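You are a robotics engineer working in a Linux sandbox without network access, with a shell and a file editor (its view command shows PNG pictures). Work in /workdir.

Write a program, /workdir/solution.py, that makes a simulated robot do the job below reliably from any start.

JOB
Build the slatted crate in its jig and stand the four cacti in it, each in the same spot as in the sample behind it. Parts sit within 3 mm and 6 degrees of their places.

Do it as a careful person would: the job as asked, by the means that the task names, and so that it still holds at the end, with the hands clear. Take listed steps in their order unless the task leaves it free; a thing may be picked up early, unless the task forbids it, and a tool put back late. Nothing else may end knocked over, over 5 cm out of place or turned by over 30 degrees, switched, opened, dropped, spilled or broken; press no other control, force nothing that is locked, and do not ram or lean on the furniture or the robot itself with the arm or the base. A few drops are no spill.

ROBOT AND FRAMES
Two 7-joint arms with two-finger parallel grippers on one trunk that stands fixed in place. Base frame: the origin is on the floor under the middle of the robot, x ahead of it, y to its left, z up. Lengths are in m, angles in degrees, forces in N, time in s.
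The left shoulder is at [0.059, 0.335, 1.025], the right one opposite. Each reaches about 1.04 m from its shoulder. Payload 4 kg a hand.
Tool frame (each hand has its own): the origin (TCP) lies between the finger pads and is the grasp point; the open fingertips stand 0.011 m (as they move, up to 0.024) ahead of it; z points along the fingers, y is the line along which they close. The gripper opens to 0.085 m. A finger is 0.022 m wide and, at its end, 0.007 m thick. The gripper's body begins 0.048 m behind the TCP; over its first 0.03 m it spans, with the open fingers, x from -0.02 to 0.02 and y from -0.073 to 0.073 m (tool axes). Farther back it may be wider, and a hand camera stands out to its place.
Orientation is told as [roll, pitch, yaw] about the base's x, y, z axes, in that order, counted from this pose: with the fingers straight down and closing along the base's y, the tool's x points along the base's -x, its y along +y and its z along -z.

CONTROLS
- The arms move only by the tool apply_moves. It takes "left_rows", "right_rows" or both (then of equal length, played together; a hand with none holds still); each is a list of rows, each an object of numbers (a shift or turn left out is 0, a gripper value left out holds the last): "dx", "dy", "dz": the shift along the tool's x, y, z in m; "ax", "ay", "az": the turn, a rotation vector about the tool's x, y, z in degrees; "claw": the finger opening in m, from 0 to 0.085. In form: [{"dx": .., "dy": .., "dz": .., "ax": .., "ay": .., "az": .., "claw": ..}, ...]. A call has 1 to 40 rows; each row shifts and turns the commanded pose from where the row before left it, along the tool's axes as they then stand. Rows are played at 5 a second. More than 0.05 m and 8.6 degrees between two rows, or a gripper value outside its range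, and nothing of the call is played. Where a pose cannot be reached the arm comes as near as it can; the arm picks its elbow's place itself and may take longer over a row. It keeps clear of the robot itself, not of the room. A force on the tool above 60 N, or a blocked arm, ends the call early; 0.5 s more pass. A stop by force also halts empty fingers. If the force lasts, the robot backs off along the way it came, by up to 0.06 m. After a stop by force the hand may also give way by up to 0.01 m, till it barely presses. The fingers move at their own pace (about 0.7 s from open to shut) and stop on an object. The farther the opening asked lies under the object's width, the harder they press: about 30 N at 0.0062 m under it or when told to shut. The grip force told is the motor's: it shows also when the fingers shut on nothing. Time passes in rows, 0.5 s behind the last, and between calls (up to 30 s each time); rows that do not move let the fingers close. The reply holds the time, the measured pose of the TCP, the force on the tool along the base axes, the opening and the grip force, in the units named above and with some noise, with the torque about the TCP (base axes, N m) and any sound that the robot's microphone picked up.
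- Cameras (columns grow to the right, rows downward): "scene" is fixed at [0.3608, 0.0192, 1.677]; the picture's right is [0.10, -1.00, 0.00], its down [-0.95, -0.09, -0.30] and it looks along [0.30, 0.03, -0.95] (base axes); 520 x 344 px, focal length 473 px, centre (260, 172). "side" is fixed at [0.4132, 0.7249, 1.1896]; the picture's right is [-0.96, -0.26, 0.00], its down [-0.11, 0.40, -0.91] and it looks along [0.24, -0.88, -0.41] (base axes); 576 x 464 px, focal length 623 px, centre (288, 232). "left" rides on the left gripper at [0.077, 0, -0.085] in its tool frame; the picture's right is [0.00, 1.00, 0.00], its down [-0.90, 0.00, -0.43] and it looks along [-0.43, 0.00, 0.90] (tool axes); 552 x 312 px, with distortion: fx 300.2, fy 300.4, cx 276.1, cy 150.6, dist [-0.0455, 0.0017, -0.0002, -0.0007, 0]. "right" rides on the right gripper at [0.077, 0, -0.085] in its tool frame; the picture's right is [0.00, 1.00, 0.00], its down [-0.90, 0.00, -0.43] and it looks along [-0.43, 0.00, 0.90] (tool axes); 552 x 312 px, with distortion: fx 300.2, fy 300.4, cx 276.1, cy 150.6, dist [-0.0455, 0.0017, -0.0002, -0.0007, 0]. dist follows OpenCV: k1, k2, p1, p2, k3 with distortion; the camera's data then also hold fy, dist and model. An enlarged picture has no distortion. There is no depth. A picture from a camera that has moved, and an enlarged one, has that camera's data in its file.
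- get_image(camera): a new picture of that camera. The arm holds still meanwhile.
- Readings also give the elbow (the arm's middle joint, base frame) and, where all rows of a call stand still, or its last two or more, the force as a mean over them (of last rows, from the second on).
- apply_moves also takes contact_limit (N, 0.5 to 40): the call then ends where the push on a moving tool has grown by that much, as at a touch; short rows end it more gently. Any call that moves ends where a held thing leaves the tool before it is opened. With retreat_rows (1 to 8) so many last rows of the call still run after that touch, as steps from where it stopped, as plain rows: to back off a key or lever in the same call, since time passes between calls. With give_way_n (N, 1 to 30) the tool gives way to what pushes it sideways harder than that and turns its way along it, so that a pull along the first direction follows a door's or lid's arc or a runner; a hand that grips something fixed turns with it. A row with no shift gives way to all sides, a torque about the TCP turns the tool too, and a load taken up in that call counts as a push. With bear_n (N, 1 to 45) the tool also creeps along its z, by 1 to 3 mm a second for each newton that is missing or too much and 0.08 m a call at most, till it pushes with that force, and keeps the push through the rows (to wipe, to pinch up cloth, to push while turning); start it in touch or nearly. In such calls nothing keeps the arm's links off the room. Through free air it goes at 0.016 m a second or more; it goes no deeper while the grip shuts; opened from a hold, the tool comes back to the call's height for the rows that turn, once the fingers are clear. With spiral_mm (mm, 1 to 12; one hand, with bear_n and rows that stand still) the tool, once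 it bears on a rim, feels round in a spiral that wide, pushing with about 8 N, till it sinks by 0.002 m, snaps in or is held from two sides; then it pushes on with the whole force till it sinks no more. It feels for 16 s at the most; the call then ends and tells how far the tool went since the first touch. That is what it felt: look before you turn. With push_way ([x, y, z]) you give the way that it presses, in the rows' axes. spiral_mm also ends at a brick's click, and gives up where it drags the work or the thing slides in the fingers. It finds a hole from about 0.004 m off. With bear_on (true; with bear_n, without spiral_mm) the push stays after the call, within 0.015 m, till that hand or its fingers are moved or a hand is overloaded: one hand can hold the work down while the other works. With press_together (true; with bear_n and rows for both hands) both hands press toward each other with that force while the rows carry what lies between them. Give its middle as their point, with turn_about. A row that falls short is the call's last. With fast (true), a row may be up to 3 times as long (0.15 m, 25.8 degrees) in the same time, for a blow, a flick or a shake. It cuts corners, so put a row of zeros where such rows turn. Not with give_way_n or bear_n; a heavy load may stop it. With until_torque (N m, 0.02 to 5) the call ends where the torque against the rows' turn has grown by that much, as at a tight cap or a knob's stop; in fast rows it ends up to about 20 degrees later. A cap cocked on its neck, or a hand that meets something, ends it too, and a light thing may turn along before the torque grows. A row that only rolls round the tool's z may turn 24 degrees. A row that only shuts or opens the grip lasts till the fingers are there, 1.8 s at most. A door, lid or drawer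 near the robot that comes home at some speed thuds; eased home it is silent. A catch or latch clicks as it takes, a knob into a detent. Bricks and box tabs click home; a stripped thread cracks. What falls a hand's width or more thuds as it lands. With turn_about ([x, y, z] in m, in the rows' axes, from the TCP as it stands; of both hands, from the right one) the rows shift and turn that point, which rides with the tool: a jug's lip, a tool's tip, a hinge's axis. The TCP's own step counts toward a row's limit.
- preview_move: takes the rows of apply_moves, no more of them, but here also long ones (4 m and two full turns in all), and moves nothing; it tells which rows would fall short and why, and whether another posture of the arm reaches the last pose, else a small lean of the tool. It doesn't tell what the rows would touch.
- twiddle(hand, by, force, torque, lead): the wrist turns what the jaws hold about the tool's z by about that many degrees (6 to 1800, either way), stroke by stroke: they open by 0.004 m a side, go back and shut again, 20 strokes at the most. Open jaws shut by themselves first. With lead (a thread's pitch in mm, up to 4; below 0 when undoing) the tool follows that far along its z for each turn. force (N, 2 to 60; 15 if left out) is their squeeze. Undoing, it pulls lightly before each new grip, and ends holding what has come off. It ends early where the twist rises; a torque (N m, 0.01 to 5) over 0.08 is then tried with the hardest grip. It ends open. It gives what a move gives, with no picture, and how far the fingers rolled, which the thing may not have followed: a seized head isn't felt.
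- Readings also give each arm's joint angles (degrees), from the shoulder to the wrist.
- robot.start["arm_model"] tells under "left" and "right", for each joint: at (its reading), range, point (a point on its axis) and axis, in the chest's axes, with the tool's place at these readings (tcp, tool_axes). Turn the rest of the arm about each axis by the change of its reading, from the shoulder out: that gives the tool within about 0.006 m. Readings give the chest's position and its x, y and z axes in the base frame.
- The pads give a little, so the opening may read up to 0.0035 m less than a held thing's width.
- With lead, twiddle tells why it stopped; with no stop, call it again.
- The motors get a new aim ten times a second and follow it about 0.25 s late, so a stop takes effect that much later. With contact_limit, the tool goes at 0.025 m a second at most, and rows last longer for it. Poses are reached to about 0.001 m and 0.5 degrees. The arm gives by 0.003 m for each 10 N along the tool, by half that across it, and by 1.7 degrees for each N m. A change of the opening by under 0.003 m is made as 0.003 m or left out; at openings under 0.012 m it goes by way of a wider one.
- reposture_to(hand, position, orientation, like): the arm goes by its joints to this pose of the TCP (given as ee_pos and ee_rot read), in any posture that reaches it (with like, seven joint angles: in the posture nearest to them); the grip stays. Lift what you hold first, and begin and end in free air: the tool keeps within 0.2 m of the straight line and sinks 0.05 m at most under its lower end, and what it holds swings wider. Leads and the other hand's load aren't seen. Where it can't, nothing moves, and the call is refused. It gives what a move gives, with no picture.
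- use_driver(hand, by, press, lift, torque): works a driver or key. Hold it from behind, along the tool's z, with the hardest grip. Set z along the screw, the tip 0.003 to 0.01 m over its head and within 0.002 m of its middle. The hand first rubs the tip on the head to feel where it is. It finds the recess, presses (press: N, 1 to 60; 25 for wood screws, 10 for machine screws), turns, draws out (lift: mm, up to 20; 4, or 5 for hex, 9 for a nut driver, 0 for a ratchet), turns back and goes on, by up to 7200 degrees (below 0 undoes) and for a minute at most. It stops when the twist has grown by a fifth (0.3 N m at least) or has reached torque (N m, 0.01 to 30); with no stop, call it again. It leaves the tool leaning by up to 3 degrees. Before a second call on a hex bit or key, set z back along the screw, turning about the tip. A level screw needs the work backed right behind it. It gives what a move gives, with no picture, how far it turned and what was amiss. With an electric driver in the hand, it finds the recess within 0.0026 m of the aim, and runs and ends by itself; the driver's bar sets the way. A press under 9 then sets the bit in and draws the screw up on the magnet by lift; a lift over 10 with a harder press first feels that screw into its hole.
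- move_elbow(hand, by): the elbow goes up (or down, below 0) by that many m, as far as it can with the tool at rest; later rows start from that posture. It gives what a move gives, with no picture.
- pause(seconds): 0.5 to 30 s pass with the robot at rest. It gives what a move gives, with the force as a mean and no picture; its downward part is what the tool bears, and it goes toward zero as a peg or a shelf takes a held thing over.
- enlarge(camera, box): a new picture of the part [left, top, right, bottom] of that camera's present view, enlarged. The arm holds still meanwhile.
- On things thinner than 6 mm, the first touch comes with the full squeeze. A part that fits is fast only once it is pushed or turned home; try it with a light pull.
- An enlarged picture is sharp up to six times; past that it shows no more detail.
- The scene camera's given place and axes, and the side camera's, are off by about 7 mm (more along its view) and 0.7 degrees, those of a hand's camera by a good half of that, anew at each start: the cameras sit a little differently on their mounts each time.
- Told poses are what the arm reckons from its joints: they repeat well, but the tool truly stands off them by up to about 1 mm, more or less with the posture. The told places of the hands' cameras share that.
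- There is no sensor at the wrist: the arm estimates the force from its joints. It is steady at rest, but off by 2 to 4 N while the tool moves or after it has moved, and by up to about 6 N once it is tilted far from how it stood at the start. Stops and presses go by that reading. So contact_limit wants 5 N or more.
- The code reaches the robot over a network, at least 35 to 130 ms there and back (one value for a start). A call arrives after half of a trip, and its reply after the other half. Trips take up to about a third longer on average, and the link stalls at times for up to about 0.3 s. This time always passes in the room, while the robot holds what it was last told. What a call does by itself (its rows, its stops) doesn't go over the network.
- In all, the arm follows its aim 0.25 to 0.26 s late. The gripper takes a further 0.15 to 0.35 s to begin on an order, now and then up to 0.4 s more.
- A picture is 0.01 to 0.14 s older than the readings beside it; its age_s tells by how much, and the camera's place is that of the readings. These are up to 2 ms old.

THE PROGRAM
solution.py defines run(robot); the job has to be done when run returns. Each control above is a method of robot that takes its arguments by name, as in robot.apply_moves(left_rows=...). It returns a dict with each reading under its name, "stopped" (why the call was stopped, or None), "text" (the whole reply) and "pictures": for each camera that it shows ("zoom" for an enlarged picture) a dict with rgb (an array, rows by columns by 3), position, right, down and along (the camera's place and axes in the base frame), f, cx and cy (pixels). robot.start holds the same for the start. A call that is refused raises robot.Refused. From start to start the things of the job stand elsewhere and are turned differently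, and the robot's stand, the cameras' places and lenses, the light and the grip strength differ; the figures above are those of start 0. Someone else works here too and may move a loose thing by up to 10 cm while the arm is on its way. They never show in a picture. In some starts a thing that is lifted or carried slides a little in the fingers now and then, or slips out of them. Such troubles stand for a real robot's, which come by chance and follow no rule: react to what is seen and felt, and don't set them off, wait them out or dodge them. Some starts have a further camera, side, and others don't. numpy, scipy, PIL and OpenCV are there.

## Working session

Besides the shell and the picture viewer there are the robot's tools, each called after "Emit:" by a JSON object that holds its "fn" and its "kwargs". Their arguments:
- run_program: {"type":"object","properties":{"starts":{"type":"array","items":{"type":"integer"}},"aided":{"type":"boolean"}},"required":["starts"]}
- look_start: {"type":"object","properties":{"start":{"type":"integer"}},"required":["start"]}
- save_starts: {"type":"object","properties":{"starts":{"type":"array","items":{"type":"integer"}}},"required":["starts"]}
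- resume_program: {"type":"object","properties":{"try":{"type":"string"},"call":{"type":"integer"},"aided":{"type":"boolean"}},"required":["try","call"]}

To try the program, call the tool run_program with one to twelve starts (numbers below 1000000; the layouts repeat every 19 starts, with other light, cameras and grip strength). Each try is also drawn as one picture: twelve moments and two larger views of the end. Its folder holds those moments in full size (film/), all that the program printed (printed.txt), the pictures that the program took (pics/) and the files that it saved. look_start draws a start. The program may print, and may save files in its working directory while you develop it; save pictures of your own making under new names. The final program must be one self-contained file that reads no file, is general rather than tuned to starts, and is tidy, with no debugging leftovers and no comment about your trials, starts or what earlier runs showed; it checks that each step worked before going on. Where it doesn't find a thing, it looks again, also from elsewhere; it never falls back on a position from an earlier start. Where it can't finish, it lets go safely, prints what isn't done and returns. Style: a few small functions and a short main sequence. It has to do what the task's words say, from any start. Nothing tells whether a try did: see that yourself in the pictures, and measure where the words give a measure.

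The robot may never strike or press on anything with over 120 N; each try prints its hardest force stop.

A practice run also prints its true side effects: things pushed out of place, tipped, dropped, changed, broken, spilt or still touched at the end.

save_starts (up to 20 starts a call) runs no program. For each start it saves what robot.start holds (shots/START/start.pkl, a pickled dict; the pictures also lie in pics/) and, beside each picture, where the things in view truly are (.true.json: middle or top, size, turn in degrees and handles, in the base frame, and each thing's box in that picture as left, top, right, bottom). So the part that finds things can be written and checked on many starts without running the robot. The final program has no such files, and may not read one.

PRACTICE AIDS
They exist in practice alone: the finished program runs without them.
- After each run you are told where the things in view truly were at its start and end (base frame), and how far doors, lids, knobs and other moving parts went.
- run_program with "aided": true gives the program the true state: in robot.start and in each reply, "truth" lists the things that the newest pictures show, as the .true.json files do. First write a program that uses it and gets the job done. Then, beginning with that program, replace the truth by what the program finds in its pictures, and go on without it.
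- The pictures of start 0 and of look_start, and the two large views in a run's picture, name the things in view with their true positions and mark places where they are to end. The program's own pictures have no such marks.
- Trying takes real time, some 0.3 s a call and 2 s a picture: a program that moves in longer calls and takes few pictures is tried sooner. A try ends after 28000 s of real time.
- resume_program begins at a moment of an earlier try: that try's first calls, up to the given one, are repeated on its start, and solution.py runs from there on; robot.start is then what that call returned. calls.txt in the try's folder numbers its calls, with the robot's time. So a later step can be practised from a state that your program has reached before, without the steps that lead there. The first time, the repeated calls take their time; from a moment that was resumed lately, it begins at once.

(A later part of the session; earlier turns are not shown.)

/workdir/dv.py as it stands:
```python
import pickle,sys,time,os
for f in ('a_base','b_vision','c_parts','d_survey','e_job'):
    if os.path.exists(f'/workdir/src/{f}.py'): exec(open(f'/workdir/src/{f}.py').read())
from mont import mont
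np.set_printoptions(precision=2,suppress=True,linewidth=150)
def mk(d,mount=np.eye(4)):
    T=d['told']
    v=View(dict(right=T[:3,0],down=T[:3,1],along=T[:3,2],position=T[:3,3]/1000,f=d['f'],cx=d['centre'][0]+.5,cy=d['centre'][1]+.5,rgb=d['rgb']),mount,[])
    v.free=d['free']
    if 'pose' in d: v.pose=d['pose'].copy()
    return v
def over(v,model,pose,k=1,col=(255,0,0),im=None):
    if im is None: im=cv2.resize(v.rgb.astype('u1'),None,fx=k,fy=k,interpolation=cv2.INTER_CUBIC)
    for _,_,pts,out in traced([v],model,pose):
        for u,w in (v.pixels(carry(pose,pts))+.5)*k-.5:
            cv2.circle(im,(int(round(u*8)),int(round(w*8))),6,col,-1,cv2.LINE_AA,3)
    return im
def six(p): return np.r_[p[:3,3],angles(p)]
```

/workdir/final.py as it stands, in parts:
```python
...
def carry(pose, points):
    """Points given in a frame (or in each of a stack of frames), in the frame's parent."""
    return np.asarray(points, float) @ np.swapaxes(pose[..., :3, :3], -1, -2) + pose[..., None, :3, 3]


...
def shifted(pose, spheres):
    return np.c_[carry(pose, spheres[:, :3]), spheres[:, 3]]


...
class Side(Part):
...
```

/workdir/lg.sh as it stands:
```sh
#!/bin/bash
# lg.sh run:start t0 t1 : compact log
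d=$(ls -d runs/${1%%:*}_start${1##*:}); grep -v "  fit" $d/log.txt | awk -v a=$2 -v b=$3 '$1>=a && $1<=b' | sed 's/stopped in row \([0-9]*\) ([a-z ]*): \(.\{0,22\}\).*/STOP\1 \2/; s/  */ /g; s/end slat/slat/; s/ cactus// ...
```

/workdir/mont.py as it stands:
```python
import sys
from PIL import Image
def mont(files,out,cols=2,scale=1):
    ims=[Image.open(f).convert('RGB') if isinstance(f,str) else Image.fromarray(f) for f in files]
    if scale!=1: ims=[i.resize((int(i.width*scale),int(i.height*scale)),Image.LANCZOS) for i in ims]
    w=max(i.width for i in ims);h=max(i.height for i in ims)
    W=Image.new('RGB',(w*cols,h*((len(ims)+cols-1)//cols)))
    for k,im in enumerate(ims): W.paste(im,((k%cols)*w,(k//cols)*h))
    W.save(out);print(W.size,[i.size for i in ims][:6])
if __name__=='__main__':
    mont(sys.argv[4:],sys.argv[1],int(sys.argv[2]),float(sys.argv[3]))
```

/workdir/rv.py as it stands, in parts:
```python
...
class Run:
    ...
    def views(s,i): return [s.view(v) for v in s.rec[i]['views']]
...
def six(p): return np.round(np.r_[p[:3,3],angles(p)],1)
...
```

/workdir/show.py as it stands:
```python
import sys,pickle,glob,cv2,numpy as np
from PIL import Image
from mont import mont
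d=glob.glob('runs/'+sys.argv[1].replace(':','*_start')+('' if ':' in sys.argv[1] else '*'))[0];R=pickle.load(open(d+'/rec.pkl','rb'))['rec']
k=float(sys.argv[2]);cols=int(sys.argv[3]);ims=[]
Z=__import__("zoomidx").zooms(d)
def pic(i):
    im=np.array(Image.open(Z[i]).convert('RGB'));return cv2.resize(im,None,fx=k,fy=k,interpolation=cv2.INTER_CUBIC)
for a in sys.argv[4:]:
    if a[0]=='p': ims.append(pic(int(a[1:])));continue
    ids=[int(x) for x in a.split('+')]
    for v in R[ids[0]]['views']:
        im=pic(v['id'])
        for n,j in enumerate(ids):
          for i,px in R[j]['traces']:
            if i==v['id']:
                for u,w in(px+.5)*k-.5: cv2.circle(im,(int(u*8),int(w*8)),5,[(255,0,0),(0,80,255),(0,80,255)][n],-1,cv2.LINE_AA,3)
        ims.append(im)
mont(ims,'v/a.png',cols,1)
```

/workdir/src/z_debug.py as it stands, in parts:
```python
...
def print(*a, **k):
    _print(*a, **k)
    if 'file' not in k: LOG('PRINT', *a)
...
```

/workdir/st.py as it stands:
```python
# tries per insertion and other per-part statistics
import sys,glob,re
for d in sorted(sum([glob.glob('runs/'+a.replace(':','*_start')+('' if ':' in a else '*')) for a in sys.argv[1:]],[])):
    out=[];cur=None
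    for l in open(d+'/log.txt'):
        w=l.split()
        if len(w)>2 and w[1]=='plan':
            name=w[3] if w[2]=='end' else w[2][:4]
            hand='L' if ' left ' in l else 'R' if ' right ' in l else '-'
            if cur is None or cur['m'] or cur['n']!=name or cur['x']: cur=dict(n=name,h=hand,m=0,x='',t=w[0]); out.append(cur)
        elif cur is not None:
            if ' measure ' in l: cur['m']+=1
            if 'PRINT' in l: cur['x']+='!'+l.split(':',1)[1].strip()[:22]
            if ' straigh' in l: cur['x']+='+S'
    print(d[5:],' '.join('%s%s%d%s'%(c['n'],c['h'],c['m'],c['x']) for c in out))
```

Emit:
{"fn": "run_program", "kwargs": {"starts": [0,1,7,16], "aided": true}}

```text
start 0: the program ran to its end; ended at 925 s after 510 calls; force stops 0; side effects: none; picture: runs/024_start0/film.png
truly, at the start (base frame, m): slatted crate side middle [0.726, -0.185, 0.769], turned -90.0 degrees; slatted crate side middle [0.774, -0.185, 0.769], turned -90.0 degrees; eared end slat middle [0.626, 0.231, 0.744], turned -90.0 degrees; eared end slat middle [0.626, 0.195, 0.744], turned -90.0 degrees; eared end slat middle [0.626, 0.159, 0.744], turned -90.0 degrees; eared end slat middle [0.74, 0.231, 0.744], turned -90.0 degrees; eared end slat middle [0.74, 0.195, 0.744], turned -90.0 degrees; eared end slat middle [0.74, 0.159, 0.744], turned -90.0 degrees; big potted barrel cactus middle [0.558, -0.084, 0.76], turned -106.0 degrees; big potted cluster cactus middle [0.678, -0.165, 0.77], turned 129.0 degrees; big potted saguaro cactus middle [0.88, -0.152, 0.777], turned -108.0 degrees; big potted column cactus middle [0.685, -0.226, 0.772], turned 46.0 degrees; dresser shelf middle [0.601, 0.385, 0.748], turned -90.0 degrees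; dresser cornice middle [0.537, 0.4, 0.739], turned -90.0 degrees; dresser shelf middle [0.659, 0.385, 0.748], turned -90.0 degrees; crate floor middle [0.678, 0.01, 0.742], turned -90.0 degrees
truly, at the end (base frame, m): slatted crate side middle [0.634, 0.01, 0.773], turned 90.0 degrees; slatted crate side middle [0.722, 0.01, 0.773], turned -90.0 degrees; eared end slat middle [0.678, -0.048, 0.795], turned -89.0 degrees; eared end slat middle [0.678, -0.048, 0.776], turned -89.0 degrees; eared end slat middle [0.679, -0.048, 0.757], turned -89.0 degrees; eared end slat middle [0.678, 0.068, 0.795], turned -89.0 degrees; eared end slat middle [0.678, 0.068, 0.776], turned -90.0 degrees; eared end slat middle [0.678, 0.068, 0.757], turned -90.0 degrees; big potted barrel cactus middle [0.66, 0.033, 0.769], turned -110.0 degrees; big potted cluster cactus middle [0.66, -0.013, 0.779], turned 118.0 degrees; big potted saguaro cactus middle [0.694, 0.033, 0.786], turned 149.0 degrees; big potted column cactus middle [0.696, -0.013, 0.781], turned 67.0 degrees; dresser cornice middle [0.537, 0.4, 0.739], turned -90.0 degrees; dresser shelf middle [0.601, 0.385, 0.748], turned -90.0 degrees; dresser shelf middle [0.659, 0.385, 0.748], turned -90.0 degrees; plate rack middle [0.74, 0.385, 0.787], turned -90.0 degrees

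start 1: the program ran to its end; ended at 1053 s after 570 calls; force stops 0; side effects: none; picture: runs/024_start1/film.png
truly, at the start (base frame, m): slatted crate side middle [0.726, -0.285, 0.769], turned -90.0 degrees; slatted crate side middle [0.774, -0.285, 0.769], turned -90.0 degrees; eared end slat middle [0.626, 0.131, 0.744], turned -90.0 degrees; eared end slat middle [0.626, 0.095, 0.744], turned -90.0 degrees; eared end slat middle [0.626, 0.059, 0.744], turned -90.0 degrees; eared end slat middle [0.74, 0.131, 0.744], turned -90.0 degrees; eared end slat middle [0.74, 0.095, 0.744], turned -90.0 degrees; eared end slat middle [0.74, 0.059, 0.744], turned -90.0 degrees; big potted barrel cactus middle [0.543, -0.144, 0.76], turned -61.0 degrees; big potted cluster cactus middle [0.539, -0.093, 0.77], turned -15.0 degrees; big potted saguaro cactus middle [0.892, -0.32, 0.777], turned -150.0 degrees; big potted column cactus middle [0.525, -0.022, 0.772], turned 58.0 degrees; dresser cornice middle [0.537, 0.3, 0.739], turned -90.0 degrees; dresser shelf middle [0.601, 0.285, 0.748], turned -90.0 degrees; dresser shelf middle [0.659, 0.285, 0.748], turned -90.0 degrees; crate floor middle [0.678, -0.09, 0.742], turned -90.0 degrees
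truly, at the end (base frame, m): slatted crate side middle [0.634, -0.09, 0.773], turned 90.0 degrees; slatted crate side middle [0.722, -0.09, 0.773], turned -90.0 degrees; eared end slat middle [0.679, -0.148, 0.795], turned -89.0 degrees; eared end slat middle [0.678, -0.148, 0.776], turned -89.0 degrees; eared end slat middle [0.679, -0.148, 0.757], turned -89.0 degrees; eared end slat middle [0.678, -0.032, 0.795], turned -89.0 degrees; eared end slat middle [0.678, -0.032, 0.776], turned -89.0 degrees; eared end slat middle [0.678, -0.032, 0.757], turned -90.0 degrees; big potted barrel cactus middle [0.66, -0.066, 0.769], turned -69.0 degrees; big potted cluster cactus middle [0.661, -0.113, 0.779], turned 6.0 degrees; big potted saguaro cactus middle [0.694, -0.067, 0.786], turned 154.0 degrees; big potted column cactus middle [0.695, -0.112, 0.781], turned 65.0 degrees; dresser cornice middle [0.537, 0.3, 0.739], turned -90.0 degrees; dresser shelf middle [0.601, 0.285, 0.748], turned -90.0 degrees; dresser base middle [0.668, 0.475, 0.765], turned -90.0 degrees; dresser shelf middle [0.659, 0.285, 0.748], turned -90.0 degrees
side: it slipped out of the fingers
side: it is not where it was seen

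start 7: the program ran to its end; ended at 847 s after 465 calls; force stops 0; side effects: none; picture: runs/024_start7/film.png
truly, at the start (base frame, m): slatted crate side middle [0.727, -0.235, 0.769], turned -90.0 degrees; slatted crate side middle [0.775, -0.235, 0.769], turned -90.0 degrees; eared end slat middle [0.626, 0.181, 0.744], turned -90.0 degrees; eared end slat middle [0.626, 0.145, 0.744], turned -90.0 degrees; eared end slat middle [0.626, 0.109, 0.744], turned -90.0 degrees; eared end slat middle [0.74, 0.181, 0.744], turned -90.0 degrees; eared end slat middle [0.74, 0.145, 0.744], turned -90.0 degrees; eared end slat middle [0.74, 0.109, 0.744], turned -90.0 degrees; big potted barrel cactus middle [0.529, -0.092, 0.76], turned 3.0 degrees; big potted cluster cactus middle [0.653, -0.175, 0.77], turned -149.0 degrees; big potted saguaro cactus middle [0.519, -0.03, 0.777], turned -167.0 degrees; big potted column cactus middle [0.566, 0.032, 0.772], turned -39.0 degrees; dresser shelf middle [0.601, 0.335, 0.748], turned -90.0 degrees; dresser cornice middle [0.537, 0.35, 0.739], turned -90.0 degrees; dresser shelf middle [0.659, 0.335, 0.748], turned -90.0 degrees; plate rack middle [0.74, 0.335, 0.787], turned -90.0 degrees
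truly, at the end (base frame, m): slatted crate side middle [0.635, -0.041, 0.773], turned 90.0 degrees; slatted crate side middle [0.723, -0.041, 0.773], turned -90.0 degrees; eared end slat middle [0.679, -0.099, 0.795], turned -90.0 degrees; eared end slat middle [0.678, -0.099, 0.776], turned -90.0 degrees; eared end slat middle [0.678, -0.099, 0.757], turned -90.0 degrees; eared end slat middle [0.679, 0.017, 0.795], turned -90.0 degrees; eared end slat middle [0.679, 0.017, 0.776], turned -90.0 degrees; eared end slat middle [0.679, 0.017, 0.757], turned -90.0 degrees; big potted barrel cactus middle [0.662, -0.019, 0.769], turned -12.0 degrees; big potted cluster cactus middle [0.662, -0.064, 0.779], turned -180.0 degrees; big potted saguaro cactus middle [0.696, -0.019, 0.786], turned -177.0 degrees; big potted column cactus middle [0.696, -0.063, 0.781], turned -60.0 degrees; dresser cornice middle [0.537, 0.35, 0.739], turned -90.0 degrees; dresser shelf middle [0.601, 0.335, 0.748], turned -90.0 degrees; dresser shelf middle [0.659, 0.335, 0.748], turned -90.0 degrees; dresser base middle [0.668, 0.525, 0.765], turned -90.0 degrees

start 16: the program ran to its end; ended at 352 s after 238 calls; force stops 0; side effects: none; picture: runs/024_start16/film.png
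truly, at the start (base frame, m): slatted crate side middle [0.726, -0.135, 0.769], turned -90.0 degrees; slatted crate side middle [0.774, -0.135, 0.769], turned -90.0 degrees; eared end slat middle [0.626, 0.281, 0.744], turned -90.0 degrees; eared end slat middle [0.626, 0.245, 0.744], turned -90.0 degrees; eared end slat middle [0.626, 0.209, 0.744], turned -90.0 degrees; eared end slat middle [0.74, 0.281, 0.744], turned -90.0 degrees; eared end slat middle [0.74, 0.245, 0.744], turned -90.0 degrees; eared end slat middle [0.74, 0.209, 0.744], turned -90.0 degrees; big potted barrel cactus middle [0.577, 0.111, 0.76], turned 159.0 degrees; big potted cluster cactus middle [0.597, -0.006, 0.77], turned -15.0 degrees; big potted saguaro cactus middle [0.582, -0.21, 0.777], turned 175.0 degrees; big potted column cactus middle [0.624, -0.123, 0.772], turned -45.0 degrees; crate floor middle [0.678, 0.06, 0.742], turned -90.0 degrees; dresser cornice middle [0.537, 0.45, 0.739], turned -90.0 degrees; dresser shelf middle [0.601, 0.435, 0.748], turned -90.0 degrees; dresser shelf middle [0.659, 0.435, 0.748], turned -90.0 degrees
truly, at the end (base frame, m): slatted crate side middle [0.632, 0.057, 0.776], turned 90.0 degrees; slatted crate side middle [0.754, 0.051, 0.769], turned -84.0 degrees; eared end slat middle [0.626, 0.281, 0.744], turned -90.0 degrees; eared end slat middle [0.626, 0.245, 0.744], turned -90.0 degrees; eared end slat middle [0.626, 0.209, 0.744], turned -90.0 degrees; eared end slat middle [0.74, 0.281, 0.744], turned -90.0 degrees; eared end slat middle [0.74, 0.245, 0.744], turned -90.0 degrees; eared end slat middle [0.74, 0.209, 0.744], turned -90.0 degrees; big potted barrel cactus middle [0.577, 0.111, 0.76], turned 159.0 degrees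; big potted cluster cactus middle [0.597, -0.006, 0.77], turned -15.0 degrees; big potted saguaro cactus middle [0.582, -0.21, 0.777], turned 175.0 degrees; big potted column cactus middle [0.624, -0.123, 0.772], turned -45.0 degrees; dresser cornice middle [0.537, 0.45, 0.739], turned -90.0 degrees; dresser shelf middle [0.601, 0.435, 0.748], turned -90.0 degrees; dresser shelf middle [0.659, 0.435, 0.748], turned -90.0 degrees; plate rack middle [0.74, 0.435, 0.787], turned -90.0 degrees
side: it slipped out of the fingers
side: it has turned too far in the fingers
side: it is not where it was seen
side: there is no room to take it
side: there is no room to take it
side: there is no room to take it
side: there is no room to take it
side: there is no room to take it
side: there is no room to take it
side: there is no room to take it
Not done: the side is not in its place
```

```bash
cd /workdir; python3 st.py 024; ./lg.sh 024:16 150 400 | head -90
```

```text
024_start0 sideR3 sideR3 sideL0 slatL6 slatL6 slatL6 slatL6 slatL6 slatL6 barrL3 coluR6 clusR3 sagu-3
024_start1 sideR6 sideR0!it slipped out of the  sideR0!it is not where it was side-3 sideR0 slatR6 slatL6 slatR6 slatL6 slatR6 slatL6 barrR3 coluR6 clusR3 clusR3 saguR3
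024_start16 sideR3 sideR3!it slipped out of the  sideL12!it has turned too far  sideL0!it is not where it was side-0!there is no room to ta side-0!there is no room to ta side-0!there is no room to ta side-0!there is no room to ta side-0!there is no room to ta side-0!there is no room to ta side-0!there is no room to ta!the side is not in its
024_start7 sideR3 sideR6 slatR6 slatL6 slatR6 slatL6 slatL6 slatL6 barrR3 coluR3 clusR3 saguR3
 170 state 126 side
 170 plan side 1.1 right [0 0 -270.] [0 0 -90.2] 3 [627.3 59.9 806.9] 0.0s
 187 L3 look_ov [132] side d [0.9 -1.3 0.2 0 -0.1 -0.5] 0.99 [732.3 -135.1 803.2 0 -0.1 -90.5] true [726. -135. 769.] top 803 yaw -90.0 tilt 0
 191 #134 r 8 [732.3 -134.3 804.3] F [1.9, -2.0, 0.6] w 13.6 g 0.1 
 192 #135 r [732.7 -134.3 804.4] F [3.4, -1.9, 1.0] w 2.8 g 35.3 
 211 L6 measure [144, 145] side d [0.4 1. -0.6 0 0.2 0 ] 0.89 [628.6 59.6 833.8 -0.1 -0.1 89.9] true [635. 59. 801.] top 835 yaw 90.0 tilt 0
 211 L7 measure [144, 145] side d [1.1 1. 3.7 0 6. 0 ] 0.60 [628.6 59.8 838. -0.1 4.2 89.9] true [635. 59. 801.] top 835 yaw 90.0 tilt 0
 211 L8 measure [144, 145] side d [-1.1 1. -5.8 0 -4.5 0 ] 0.59 [628.6 59.9 828.5 -0.1 -5.3 89.9] true [635. 59. 801.] top 835 yaw 90.0 tilt 0
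 214 #147 r 7 [627. 59. 811.5] F [1.1, -1.6, 2.8] w 2.8 g 35.3 
 217 #148 r 7 [627.9 58.7 808.2] F [-0.5, -2.3, 3.6] w 2.8 g 35.2 STOP8 the force on the tool 
 218 #149 r [628. 58.8 808.1] F [-0.4, -2.3, 3.1] w 12.8 g 0.0 
 220 L11 inspect [151, 152] side d [-0.4 -0.3 -0.9 0.1 0 0 ] 0.84 [627.8 59.5 806. 0.1 0 89.8] true [635. 60. 773.] top 807 yaw 90.0 tilt 0
 220 L12 inspect [151, 152] side d [-0.4 -0.3 -0.9 0.1 0 0 ] 0.84 [627.8 59.5 806. 0.1 0 89.8] true [635. 60. 773.] top 807 yaw 90.0 tilt 0
 220 state 152 side
 220 plan side 3.3 right [0 30. -90.] [0 30. -90.2] 3 [728.5 59.6 806.9] 0.0s
 231 L13 look_ov [158] side d [1.9 -0.1 0.1 0 0 -0.2] 0.99 [781.5 -136.1 803.1 0 0 -90.3] true [774. -135. 769.] top 803 yaw -90.0 tilt 0
 235 #160 r 8 [781.8 -143.2 802.4] F [1.0, 0.1, 2.1] w 12.8 g 0.1 
 236 #161 r [781.5 -142.8 803.1] F [0.2, -2.3, 0.5] w 2.8 g 35.8 
 251 L16 measure [170, 171] side d [-0.6 1.2 -1.3 0 -0.2 0 ] 0.94 [729. 60.5 833.7 0.2 -0.1 -89.8] true [722. 60. 801.] top 835 yaw -90.0 tilt 0
 251 L17 measure [170, 171] side d [-0.4 1.2 0 0 8.5 0 ] 0.94 [729. 60.6 835. 0.2 -1.4 -89.8] true [722. 60. 801.] top 835 yaw -90.0 tilt 0
 251 L18 measure [170, 171] side d [-1.4 1.2 -4.6 0 -7.1 0 ] 0.93 [729. 60.6 830.4 0.2 3. -89.8] true [722. 60. 801.] top 835 yaw -90.0 tilt 0
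 254 #173 r 7 [728.6 52. 815. ] F [1.6, 0.4, 5.2] w 2.8 g 36.1 
 258 #175 r 7 [728.1 54.2 811.7] F [-0.5, -1.5, 1.5] w 3.2 g 35.9 STOP10 the force on the tool 
 260 #176 r [728.7 52.1 836.9] F [-0.7, -1.3, -1.0] w 0.0 g 33.0 STOP8 the held thing left th
 260 PRINT side: it slipped out of the fingers
 260 state 176 side
 260 plan side 2.0 left [0 15. 89.8] [0 15. 89.8] 3 [728.5 59.6 806.9] 0.1s
 273 L19 look_ov [182] side d [2. -0.2 0.1 0 0 1.4] 0.66 [728.3 57.5 806.9 0 0 -88.8] true [722. 58. 778.] top 813 yaw -91.0 tilt 3
 277 #184 l 8 [727.8 60.8 809.2] F [3.5, 1.3, 0.2] w 14.0 g 0.1 
 279 #185 l [728.1 61.5 809.2] F [1.1, 2.3, 1.8] w 3.2 g 35.6 
 291 L22 measure [192, 193] side d [1.4 -0.3 5.6 0 -0.5 0 ] 0.83 [729. 63.4 839.8 0 0.3 -90.1] true [722. 60. 806.] top 840 yaw -90.0 tilt 0
 291 L23 measure [192, 193] side d [1.1 -0.2 5.7 0 5.7 0 ] 0.87 [729. 62.4 839.8 0 4.1 -90.1] true [722. 60. 806.] top 840 yaw -90.0 tilt 0
 291 L24 measure [192, 193] side d [-0.4 -0.1 -1.6 0 -4.5 0 ] 0.62 [728.8 62.8 832.5 0 -5.8 -90.1] true [722. 60. 806.] top 840 yaw -90.0 tilt 0
 293 L27 measure [195, 196] side d [-0.8 -0.1 -0.1 0 3.4 0 ] 0.84 [727.9 60.3 834.2 -0.1 -3.1 -90. ] true [722. 55. 801.] top 839 yaw -90.0 tilt 3
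 293 L28 measure [195, 196] side d [0.3 -0.1 3.7 0 6.1 0 ] 0.79 [727.9 59.2 838.2 -0.1 4.1 -90. ] true [722. 55. 801.] top 839 yaw -90.0 tilt 3
 293 L29 measure [195, 196] side d [-0.8 -0.2 0.4 0 -5.9 0 ] 0.76 [728. 60.5 834.7 -0.1 -3.8 -90. ] true [722. 55. 801.] top 839 yaw -90.0 tilt 3
 295 L32 measure [198, 199] side d [0.2 0 -1.3 0 -2.4 0 ] 0.90 [728.5 58.5 833.8 0 2.3 -90.4] true [722. 56. 801.] top 835 yaw -91.0 tilt 0
 295 L33 measure [198, 199] side d [0.5 -0.1 -0.2 0 6.4 0 ] 0.83 [728.5 58.4 834.9 0 3.4 -90.4] true [722. 56. 801.] top 835 yaw -91.0 tilt 0
 295 L34 measure [198, 199] side d [0.5 -0.3 1.4 0 -7.6 0 ] 0.69 [728.7 60.2 836.4 0 -2.6 -90.4] true [722. 56. 801.] top 835 yaw -91.0 tilt 0
 296 L37 measure [201, 202] side d [0.4 -0.3 0.8 0 2.7 0 ] 0.81 [728.5 60.8 836.3 0 -2.6 -90.3] true [722. 56. 803.] top 839 yaw -91.0 tilt 3
 296 L38 measure [201, 202] side d [1.4 -0.4 6.2 0 3.5 0 ] 0.88 [728.6 59.3 841.7 0 6.5 -90.3] true [722. 56. 803.] top 839 yaw -91.0 tilt 3
 296 L39 measure [201, 202] side d [0.4 -0.4 1.1 0 -7. 0 ] 0.76 [728.6 60.9 836.6 0 -2.9 -90.3] true [722. 56. 803.] top 839 yaw -91.0 tilt 3
 296 PRINT side: it has turned too far in the fingers
 301 #204 l 6 [728. 61.1 821. ] F [-0.5, 1.1, 0.1] w 2.8 g 36.0 STOP9 the force on the tool 
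 302 #205 l [728. 61. 821.] F [0.8, 0.3, 0.0] w 12.8 g 0.1 
 304 state 206 side
 304 plan side 1.7 left [0 15. 91.2] [0 15. 89.8] 3 [728.5 59.6 806.9] 0.1s
 311 L40 look_ov [210] side d [-3.1 4.1 0 0 0 4.3] 0.34 [732.4 60.7 807. 0 0 -84.6] true [754. 51. 769.] top 802 yaw -84.0 tilt 46
 311 PRINT side: it is not where it was seen
 340 fallen [233, 234] side [532.5 433.9 785.7] [509.1 440.2 799.9 -41.5 -11.1 92.8] 0.63
 340 state 234 side
 340 plan side None 0.0s
 340 plan side None 0.0s
 340 PRINT side: there is no room to take it
 340 state 234 side
 340 plan side None 0.0s
 340 plan side None 0.0s
 340 PRINT side: there is no room to take it
 340 state 234 side
 340 plan side None 0.0s
 340 plan side None 0.0s
 340 PRINT side: there is no room to take it
 340 state 234 side
 340 plan side None 0.0s
 340 plan side None 0.0s
 340 PRINT side: there is no room to take it
 340 state 234 side
 340 plan side None 0.0s
 340 plan side None 0.0s
 340 PRINT side: there is no room to take it
 340 state 234 side
 340 plan side None 0.0s
 340 plan side None 0.0s
 340 PRINT side: there is no room to take it
 340 state 234 side
 340 plan side None 0.0s
 340 plan side None 0.0s
 340 PRINT side: there is no room to take it
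 340 PRINT Not done: the side is not in its place
 352 real time 348
```

View /workdir/runs/024_start16/film.png

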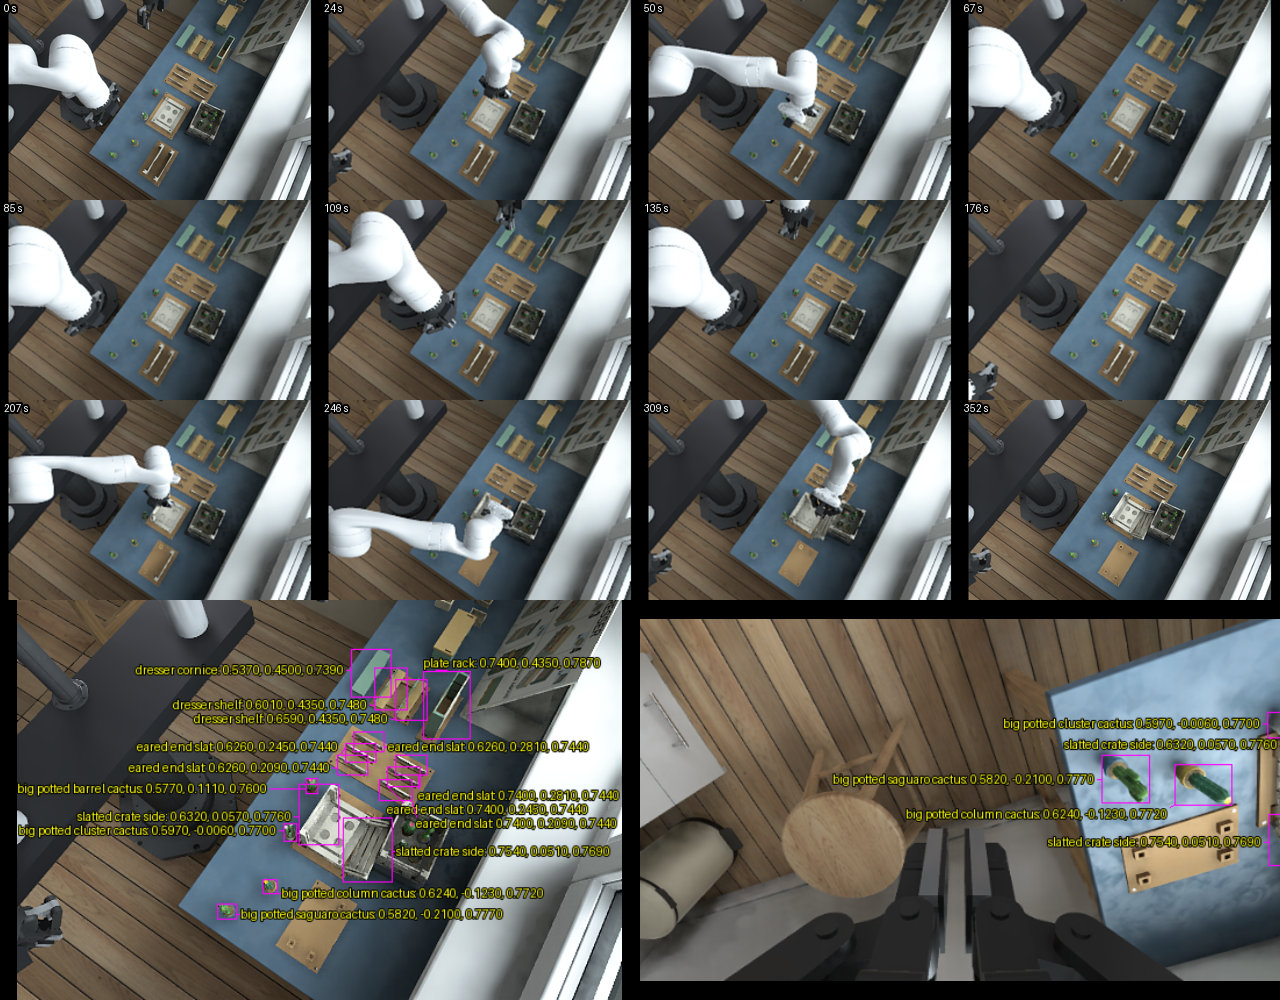

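```bash
cd /workdir; python3 show.py 024:16 1 2 16 22 27 40; ./lg.sh 024:1 150 400 | head -48; grep -n "L1[45] \|L2[0156] \|L3[0156] " runs/024_start16/log.txt | cut -c1-120
```

```text
(1104, 1260) [(552, 315), (552, 315), (552, 315), (552, 315), (552, 315), (552, 315)]
 193 state 134 side
 193 plan side 0.9 right [0 5. -89.9] [0 5. -269.7] 3 [626.9 -90.6 806.9] 0.1s
 207 L3 look_ov [140] side d [2.1 0.1 0.2 0 0 0 ] 0.99 [732.7 -285.5 803.2 0 0 -89.9] true [726. -285. 769.] top 803 yaw -90.0 tilt 0
 211 #142 r 8 [732.8 -287.3 804.7] F [1.5, -1.4, 0.4] w 14.0 g 0.1 
 212 #143 r [733.1 -286.7 804.7] F [3.1, 0.9, -1.4] w 2.7 g 27.9 
 232 L6 measure [152, 153] side d [1.1 -0.2 -4. 0 0.6 0 ] 0.80 [626.1 -90.1 830.5 0 0.8 90.5] true [633. -90. 797.] top 832 yaw 90.0 tilt 1
 232 L7 measure [152, 153] side d [1.4 -0.2 -1.4 0 7.3 0 ] 0.55 [626.1 -90.5 833.2 0 -2.5 90.5] true [633. -90. 797.] top 832 yaw 90.0 tilt 1
 232 L8 measure [152, 153] side d [0.9 -0.3 -1.2 0 -6.3 0 ] 0.46 [626.2 -89.6 833.4 0 3.9 90.5] true [633. -90. 797.] top 832 yaw 90.0 tilt 1
 234 L11 measure [155, 156] side d [-0.3 -0.2 -0.4 0 0.1 0 ] 0.78 [627.5 -90.6 834.4 -0.1 0.2 90. ] true [634. -90. 801.] top 835 yaw 90.0 tilt 0
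 234 L12 measure [155, 156] side d [-0.6 -0.3 2.2 0 6.7 0 ] 0.57 [627.6 -91.4 837. -0.1 -3.3 90. ] true [634. -90. 801.] top 835 yaw 90.0 tilt 0
 234 L13 measure [155, 156] side d [-2.2 -0.2 -7.9 0 -3. 0 ] 0.39 [627.5 -91.5 826.7 -0.1 7. 90. ] true [634. -90. 801.] top 835 yaw 90.0 tilt 0
 238 #158 r 7 [627.5 -90.5 816.4] F [2.8, 0.6, 0.9] w 2.7 g 27.4 
 240 #159 r 7 [627.5 -90.2 812.1] F [1.8, 1.3, 0.2] w 2.7 g 27.7 STOP8 the force on the tool 
 241 #160 r [627.5 -90.2 812.1] F [1.5, 1.1, 0.0] w 12.8 g 0.0 
 243 L16 inspect [162, 163] side d [0 -0.1 -0.9 -0.1 -0.2 0.1] 0.81 [626.9 -90.7 806. -0.1 -0.1 90.4] true [633. -90. 773.] top 807 yaw 90.0 tilt 0
 243 L17 inspect [162, 163] side d [0 -0.1 -0.9 -0.1 -0.2 0.1] 0.81 [626.9 -90.7 806. -0.1 -0.1 90.4] true [633. -90. 773.] top 807 yaw 90.0 tilt 0
 243 state 163 side
 243 plan side 3.2 right [0 15. -89.9] [0 15. -89.7] 3 [728. -90.1 806.9] 0.0s
 258 L18 look_ov [169] side d [2.2 0.2 0.2 0 0.1 0 ] 0.99 [780.7 -285.5 803.2 0 0.1 -89.9] true [774. -285. 769.] top 803 yaw -90.0 tilt 0
 262 #171 r 8 [780.8 -289.7 804.7] F [2.5, -1.2, 1.1] w 12.8 g 0.1 
 264 #172 r [780.8 -289.7 804.9] F [2.4, -1.4, 1.3] w 2.7 g 28.1 
 270 #175 r [779.2 -289.6 918.3] F [2.8, 1.2, -3.0] w 0.0 g 26.5 STOP6 the held thing left th
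 270 PRINT side: it slipped out of the fingers
 270 state 175 side
 270 plan side 2.9 right [0 15.1 -89.9] [0 15. -89.7] 3 [728. -90.1 806.9] 0.0s
 274 L19 look_ov [179] side d [-5.2 8.7 0 0 0 0.3] 0.18 [789.4 -280.4 803.2 0 0.1 -89.6] true [795. -304. 756.] top 776 yaw -39.0 tilt 67
 274 PRINT side: it is not where it was seen
 304 fallen [202, 203] side [805.7 -303.9 745.4] [818.8 -276.8 761.5 -66.1 -0.5 -38.7] 0.95
 304 state 203 side
 304 plan side None 0.0s
 304 plan side None 0.0s
 304 plan side 4.4 left [69.2 12.1 169.2] [0 30. 90.3] 3 [728. -90.1 806.9] 0.2s
 304 rescue right w 12 [751.7 -267.8 747.8 0 -12. 51.5] meet [554.6 -205.7 926.8 12.8 -39.3 58.5] [618.1 -220.6 927.9 38.9 14.1 174.9] 0.5s
 328 L20 look_ov [210] side d [-1.8 -0.7 0 0 0 -0.3] 0.83 [817.1 -277.5 761.5 -66.1 -0.5 -38.9] true [795. -304. 756.] top 776 yaw -39.0 tilt 67
 328 L21 look_ov [210] side d [-0.3 -0.7 1.2 -0.2 0.2 0 ] 0.88 [816.8 -278.2 762.5 -66.4 -0.5 -39. ] true [795. -304. 756.] top 776 yaw -39.0 tilt 67
 332 #212 r 8 [746.6 -272.6 772.6] F [3.5, -0.3, 2.2] w 22.8 g 0.0 
 334 #213 r [746.6 -272.9 774. ] F [0.2, -0.5, 4.1] w 12.8 g 24.7 
 362 #225 l 8 [614.7 -205. 946.5] F [0.0, -1.6, 0.0] w 25.2 g 0.1 
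 364 #226 l [615.2 -205.4 946.5] F [-0.3, 0.7, 0.3] w 3.2 g 28.2 
 365 #227 r [551.2 -222. 946.7] F [2.6, -2.2, 0.8] w 23.2 g 0.3 
 394 L24 measure [238, 239] side d [0.4 -0.5 -0.1 0 0.5 0 ] 0.91 [728.9 -89.8 835.2 0.1 -0.7 -89.9] true [721. -89. 802.] top 837 yaw -90.0 tilt 1
 394 L25 measure [238, 239] side d [1.2 -0.5 3.6 0 6.6 0 ] 0.90 [728.9 -89.8 838.9 0.1 3.2 -89.9] true [721. -89. 802.] top 837 yaw -90.0 tilt 1
 394 L26 measure [238, 239] side d [-0.6 -0.6 -4.7 0 -3.5 0 ] 0.85 [729. -89.5 830.5 0.1 -6.7 -89.9] true [721. -89. 802.] top 837 yaw -90.0 tilt 1
 398 #241 l 7 [727.4 -84.1 809.9] F [0.2, -1.5, -0.2] w 3.2 g 28.1 
 400 #242 l 7 [727.8 -84.3 806.8] F [-1.7, -1.5, 1.2] w 2.7 g 28.5 STOP8 the force on the tool 
41:  251   L14 sight [170] marks d [ 0.6 -0.5  0.   0.   0.  -0.2] 0.94  
42:  251   L15 sight [171] marks d [ 0.8  1.1 -0.  -0.  -0.  -0.1] 0.99  
55:  291   L20 sight [192] marks d [-0.  -3.   0.  -0.   0.  -0.2] 0.96  
56:  291   L21 sight [193] marks d [ 2.7 -5.2  0.  -0.  -0.   1.6] 0.97  
60:  293   L25 sight [195] marks d [ 0.1 -3.2  0.  -0.   0.  -0.4] 0.94  
61:  293   L26 sight [196] marks d [ 2.8 -5.2 -0.  -0.  -0.   1.6] 0.95  
65:  295   L30 sight [198] marks d [-0.1 -3.   0.  -0.   0.  -0.3] 0.95  
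66:  295   L31 sight [199] marks d [ 2.9 -5.3  0.  -0.  -0.   1.6] 0.96  
70:  296   L35 sight [201] marks d [ 0.3 -3.1  0.  -0.   0.  -0.3] 0.96  
71:  296   L36 sight [202] marks d [ 2.6 -5.2  0.  -0.  -0.   1.6] 0.97  
```

View /workdir/v/a.png

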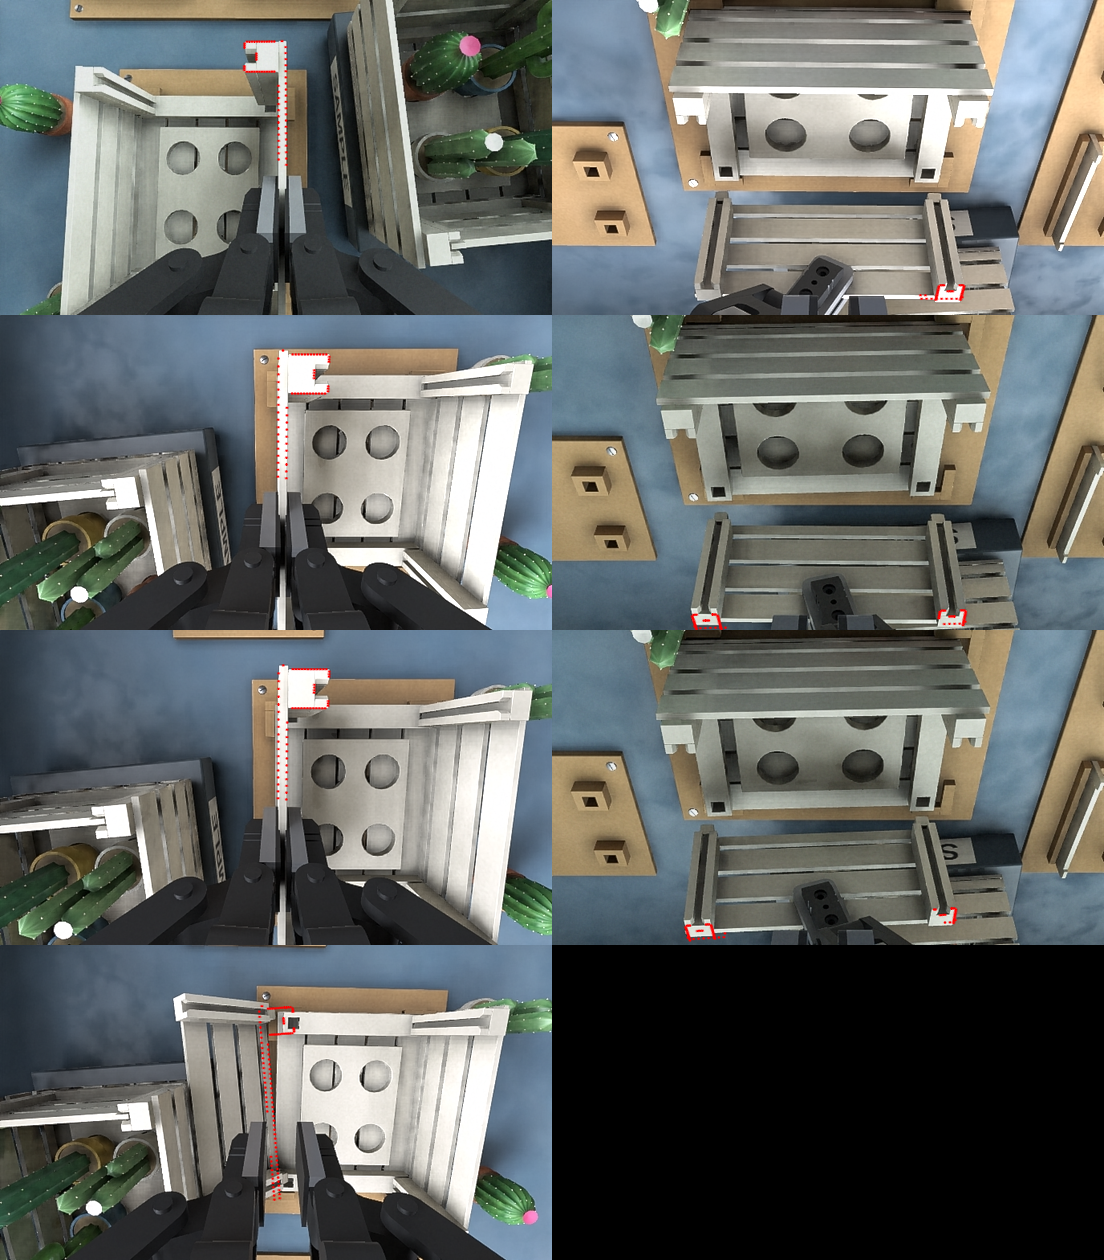

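```bash
cd /workdir; cat > t37.py <<'E'
import sys
from rv import *
r=Run(sys.argv[1])
for i in map(int,sys.argv[2:]):
    R=r.rec[i]; print(i,R['name'],[(x['name'][-9:],np.round(1000*np.array(x['centre']),1).tolist(),x['yaw'],x['tilt']) for x in R['truth'] if 'side' in x['name'] or 'floor' in x['name']])
E
python3 t37.py 024:16 11 16 19 22 27 40; sed -n '44,54p' runs/024_start16/log.txt | cut -c1-330; grep -n "#17[3-6]" -A0 runs/024_start16/calls.txt | cut -c1-300; sed -n '172,177p' runs/024_start16/calls.txt | cut -c1-260
```

```text
11 side [('rate side', [635.0, 60.0, 773.0], 90.0, 0), ('rate side', [774.0, -135.0, 769.0], -90.0, 0), ('ate floor', [679.0, 60.0, 742.0], -90.0, 0)]
16 side [('rate side', [635.0, 60.0, 773.0], 90.0, 0), ('rate side', [722.0, 60.0, 801.0], -90.0, 0), ('ate floor', [679.0, 60.0, 742.0], -90.0, 0)]
19 side [('rate side', [632.0, 60.0, 774.0], 89.0, 7), ('rate side', [722.0, 58.0, 778.0], -91.0, 3), ('ate floor', [680.0, 59.0, 745.0], -91.0, 3)]
22 side [('rate side', [632.0, 57.0, 776.0], 90.0, 5), ('rate side', [722.0, 60.0, 806.0], -90.0, 0), ('ate floor', [679.0, 56.0, 745.0], -90.0, 2)]
27 side [('rate side', [632.0, 57.0, 776.0], 90.0, 5), ('rate side', [722.0, 55.0, 801.0], -90.0, 3), ('ate floor', [679.0, 56.0, 745.0], -90.0, 2)]
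40 side [('rate side', [632.0, 57.0, 776.0], 90.0, 5), ('rate side', [754.0, 51.0, 769.0], -84.0, 46), ('ate floor', [678.0, 56.0, 745.0], -90.0, 2)]
  251   L17 measure [170, 171] side d [-0.4  1.2  0.   0.   8.5 -0. ] 0.94 [729.   60.6 835.    0.2  -1.4 -89.8] true [722.  60. 801.] top 835 yaw -90.0 tilt 0
  251   L18 measure [170, 171] side d [-1.4  1.2 -4.6 -0.  -7.1 -0. ] 0.93 [729.   60.6 830.4   0.2   3.  -89.8] true [722.  60. 801.] top 835 yaw -90.0 tilt 0
  254   #173 apply r 7 [728.6  52.  815. ] F [1.6, 0.4, 5.2] w 2.8 g 36.1   
  258   #175 apply r 7 [728.1  54.2 811.7] F [-0.5, -1.5, 1.5] w 3.2 g 35.9 stopped in row 10 (right hand): the force on the tool changed by as much as was asked; the commanded pose now lies on the row's line, as far along as the tool got stopped in row 10 (right hand): the force on the tool changed by as much as was asked; the 
  260   #176 apply r  [728.7  52.1 836.9] F [-0.7, -1.3, -1.0] w 0.0 g 33.0 stopped in row 8 (right hand): the held thing left the tool; the commanded pose is now the measured one stopped in row 8 (right hand): the held thing left the tool; the commanded pose is now the measured one 
  260 PRINT side: it slipped out of the fingers
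  260 state 176 side
  260 plan side 2.0 left [-0.  15.  89.8] [-0.  15.  89.8] 3 [728.5  59.6 806.9] 0.1s
  273   L19 look_ov [182] side d [ 2.  -0.2  0.1 -0.  -0.   1.4] 0.66 [728.3  57.5 806.9   0.   -0.  -88.8] true [722.  58. 778.] top 813 yaw -91.0 tilt 3
  277   #184 apply l 8 [727.8  60.8 809.2] F [3.5, 1.3, 0.2] w 14.0 g 0.1   
  279   #185 apply l  [728.1  61.5 809.2] F [1.1, 2.3, 1.8] w 3.2 g 35.6   
172 253.1 s apply_moves
173 254.4 s apply_moves
174 255.4 s apply_moves
175 257.9 s apply_moves
176 260.2 s apply_moves
177 262.1 s apply_moves
```

```bash
cd /workdir; cat > t38.py <<'E'
import sys
from rv import *
r=Run(sys.argv[1]); ims=[]
for i in map(int,sys.argv[2:]):
    R=r.rec[i]; v=r.views(i)[1]; mid=shifted(R['pose'],Side.bulk)[:,:3].mean(0)
    loc=carry(inv(v.pose),[mid,R['pose'][:3,3]]); print(loc, 300*loc[:,:2]/loc[:,2:], [six(h[0]) for h in R['views'][1]['hands']], v.centre, v.f)
    im=v.rgb.copy(); im[v.free==0]*=[1,.4,.4]; ims.append(im.astype('u1'))
mont(ims,'v/a.png',2,1)
E
python3 t38.py 024:16 6 16 22 27
```

```text
[[  5.02   3.91 330.34]
 [  4.67  29.24 305.42]] [[ 4.56  3.55]
 [ 4.58 28.72]] [array([490.4,  58.4, 947.6,  -0.3, -22. ,   0.3]), array([628.2,  58.3, 811.6,   0.1,  -0.2, -90.3])] [264.9 114.6] 899.5
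[[  5.13   3.92 331.98]
 [  5.05  30.92 308.88]] [[ 4.64  3.54]
 [ 4.9  30.03]] [array([588.2,  58.8, 948.9,   0.1, -21.9,   0.2]), array([728.5,  64.5, 814.2,   0.2,  30. , -89.9])] [266.6 239.9] 627.7
[[ -0.33  11.3  329.11]
 [ -0.39  38.26 305.96]] [[-0.3  10.3 ]
 [-0.38 37.52]] [array([589.6,  58.3, 946.7,   0.1, -22. ,   0. ]), array([728.7,  56.7, 813.2,   0. ,  15. ,  89.7])] [277.6 236.2] 632.9
[[ -5.79   6.62 332.17]
 [ -3.73  33.54 309.06]] [[-5.23  5.98]
 [-3.62 32.55]] [array([589.6,  58.3, 946.7,   0.1, -22. ,   0. ]), array([727.8,  52.3, 808.1,   0.1,  18.8,  89.7])] [277.6 236.2] 632.9
(1104, 630) [(552, 315), (552, 315), (552, 315), (552, 315)]
```

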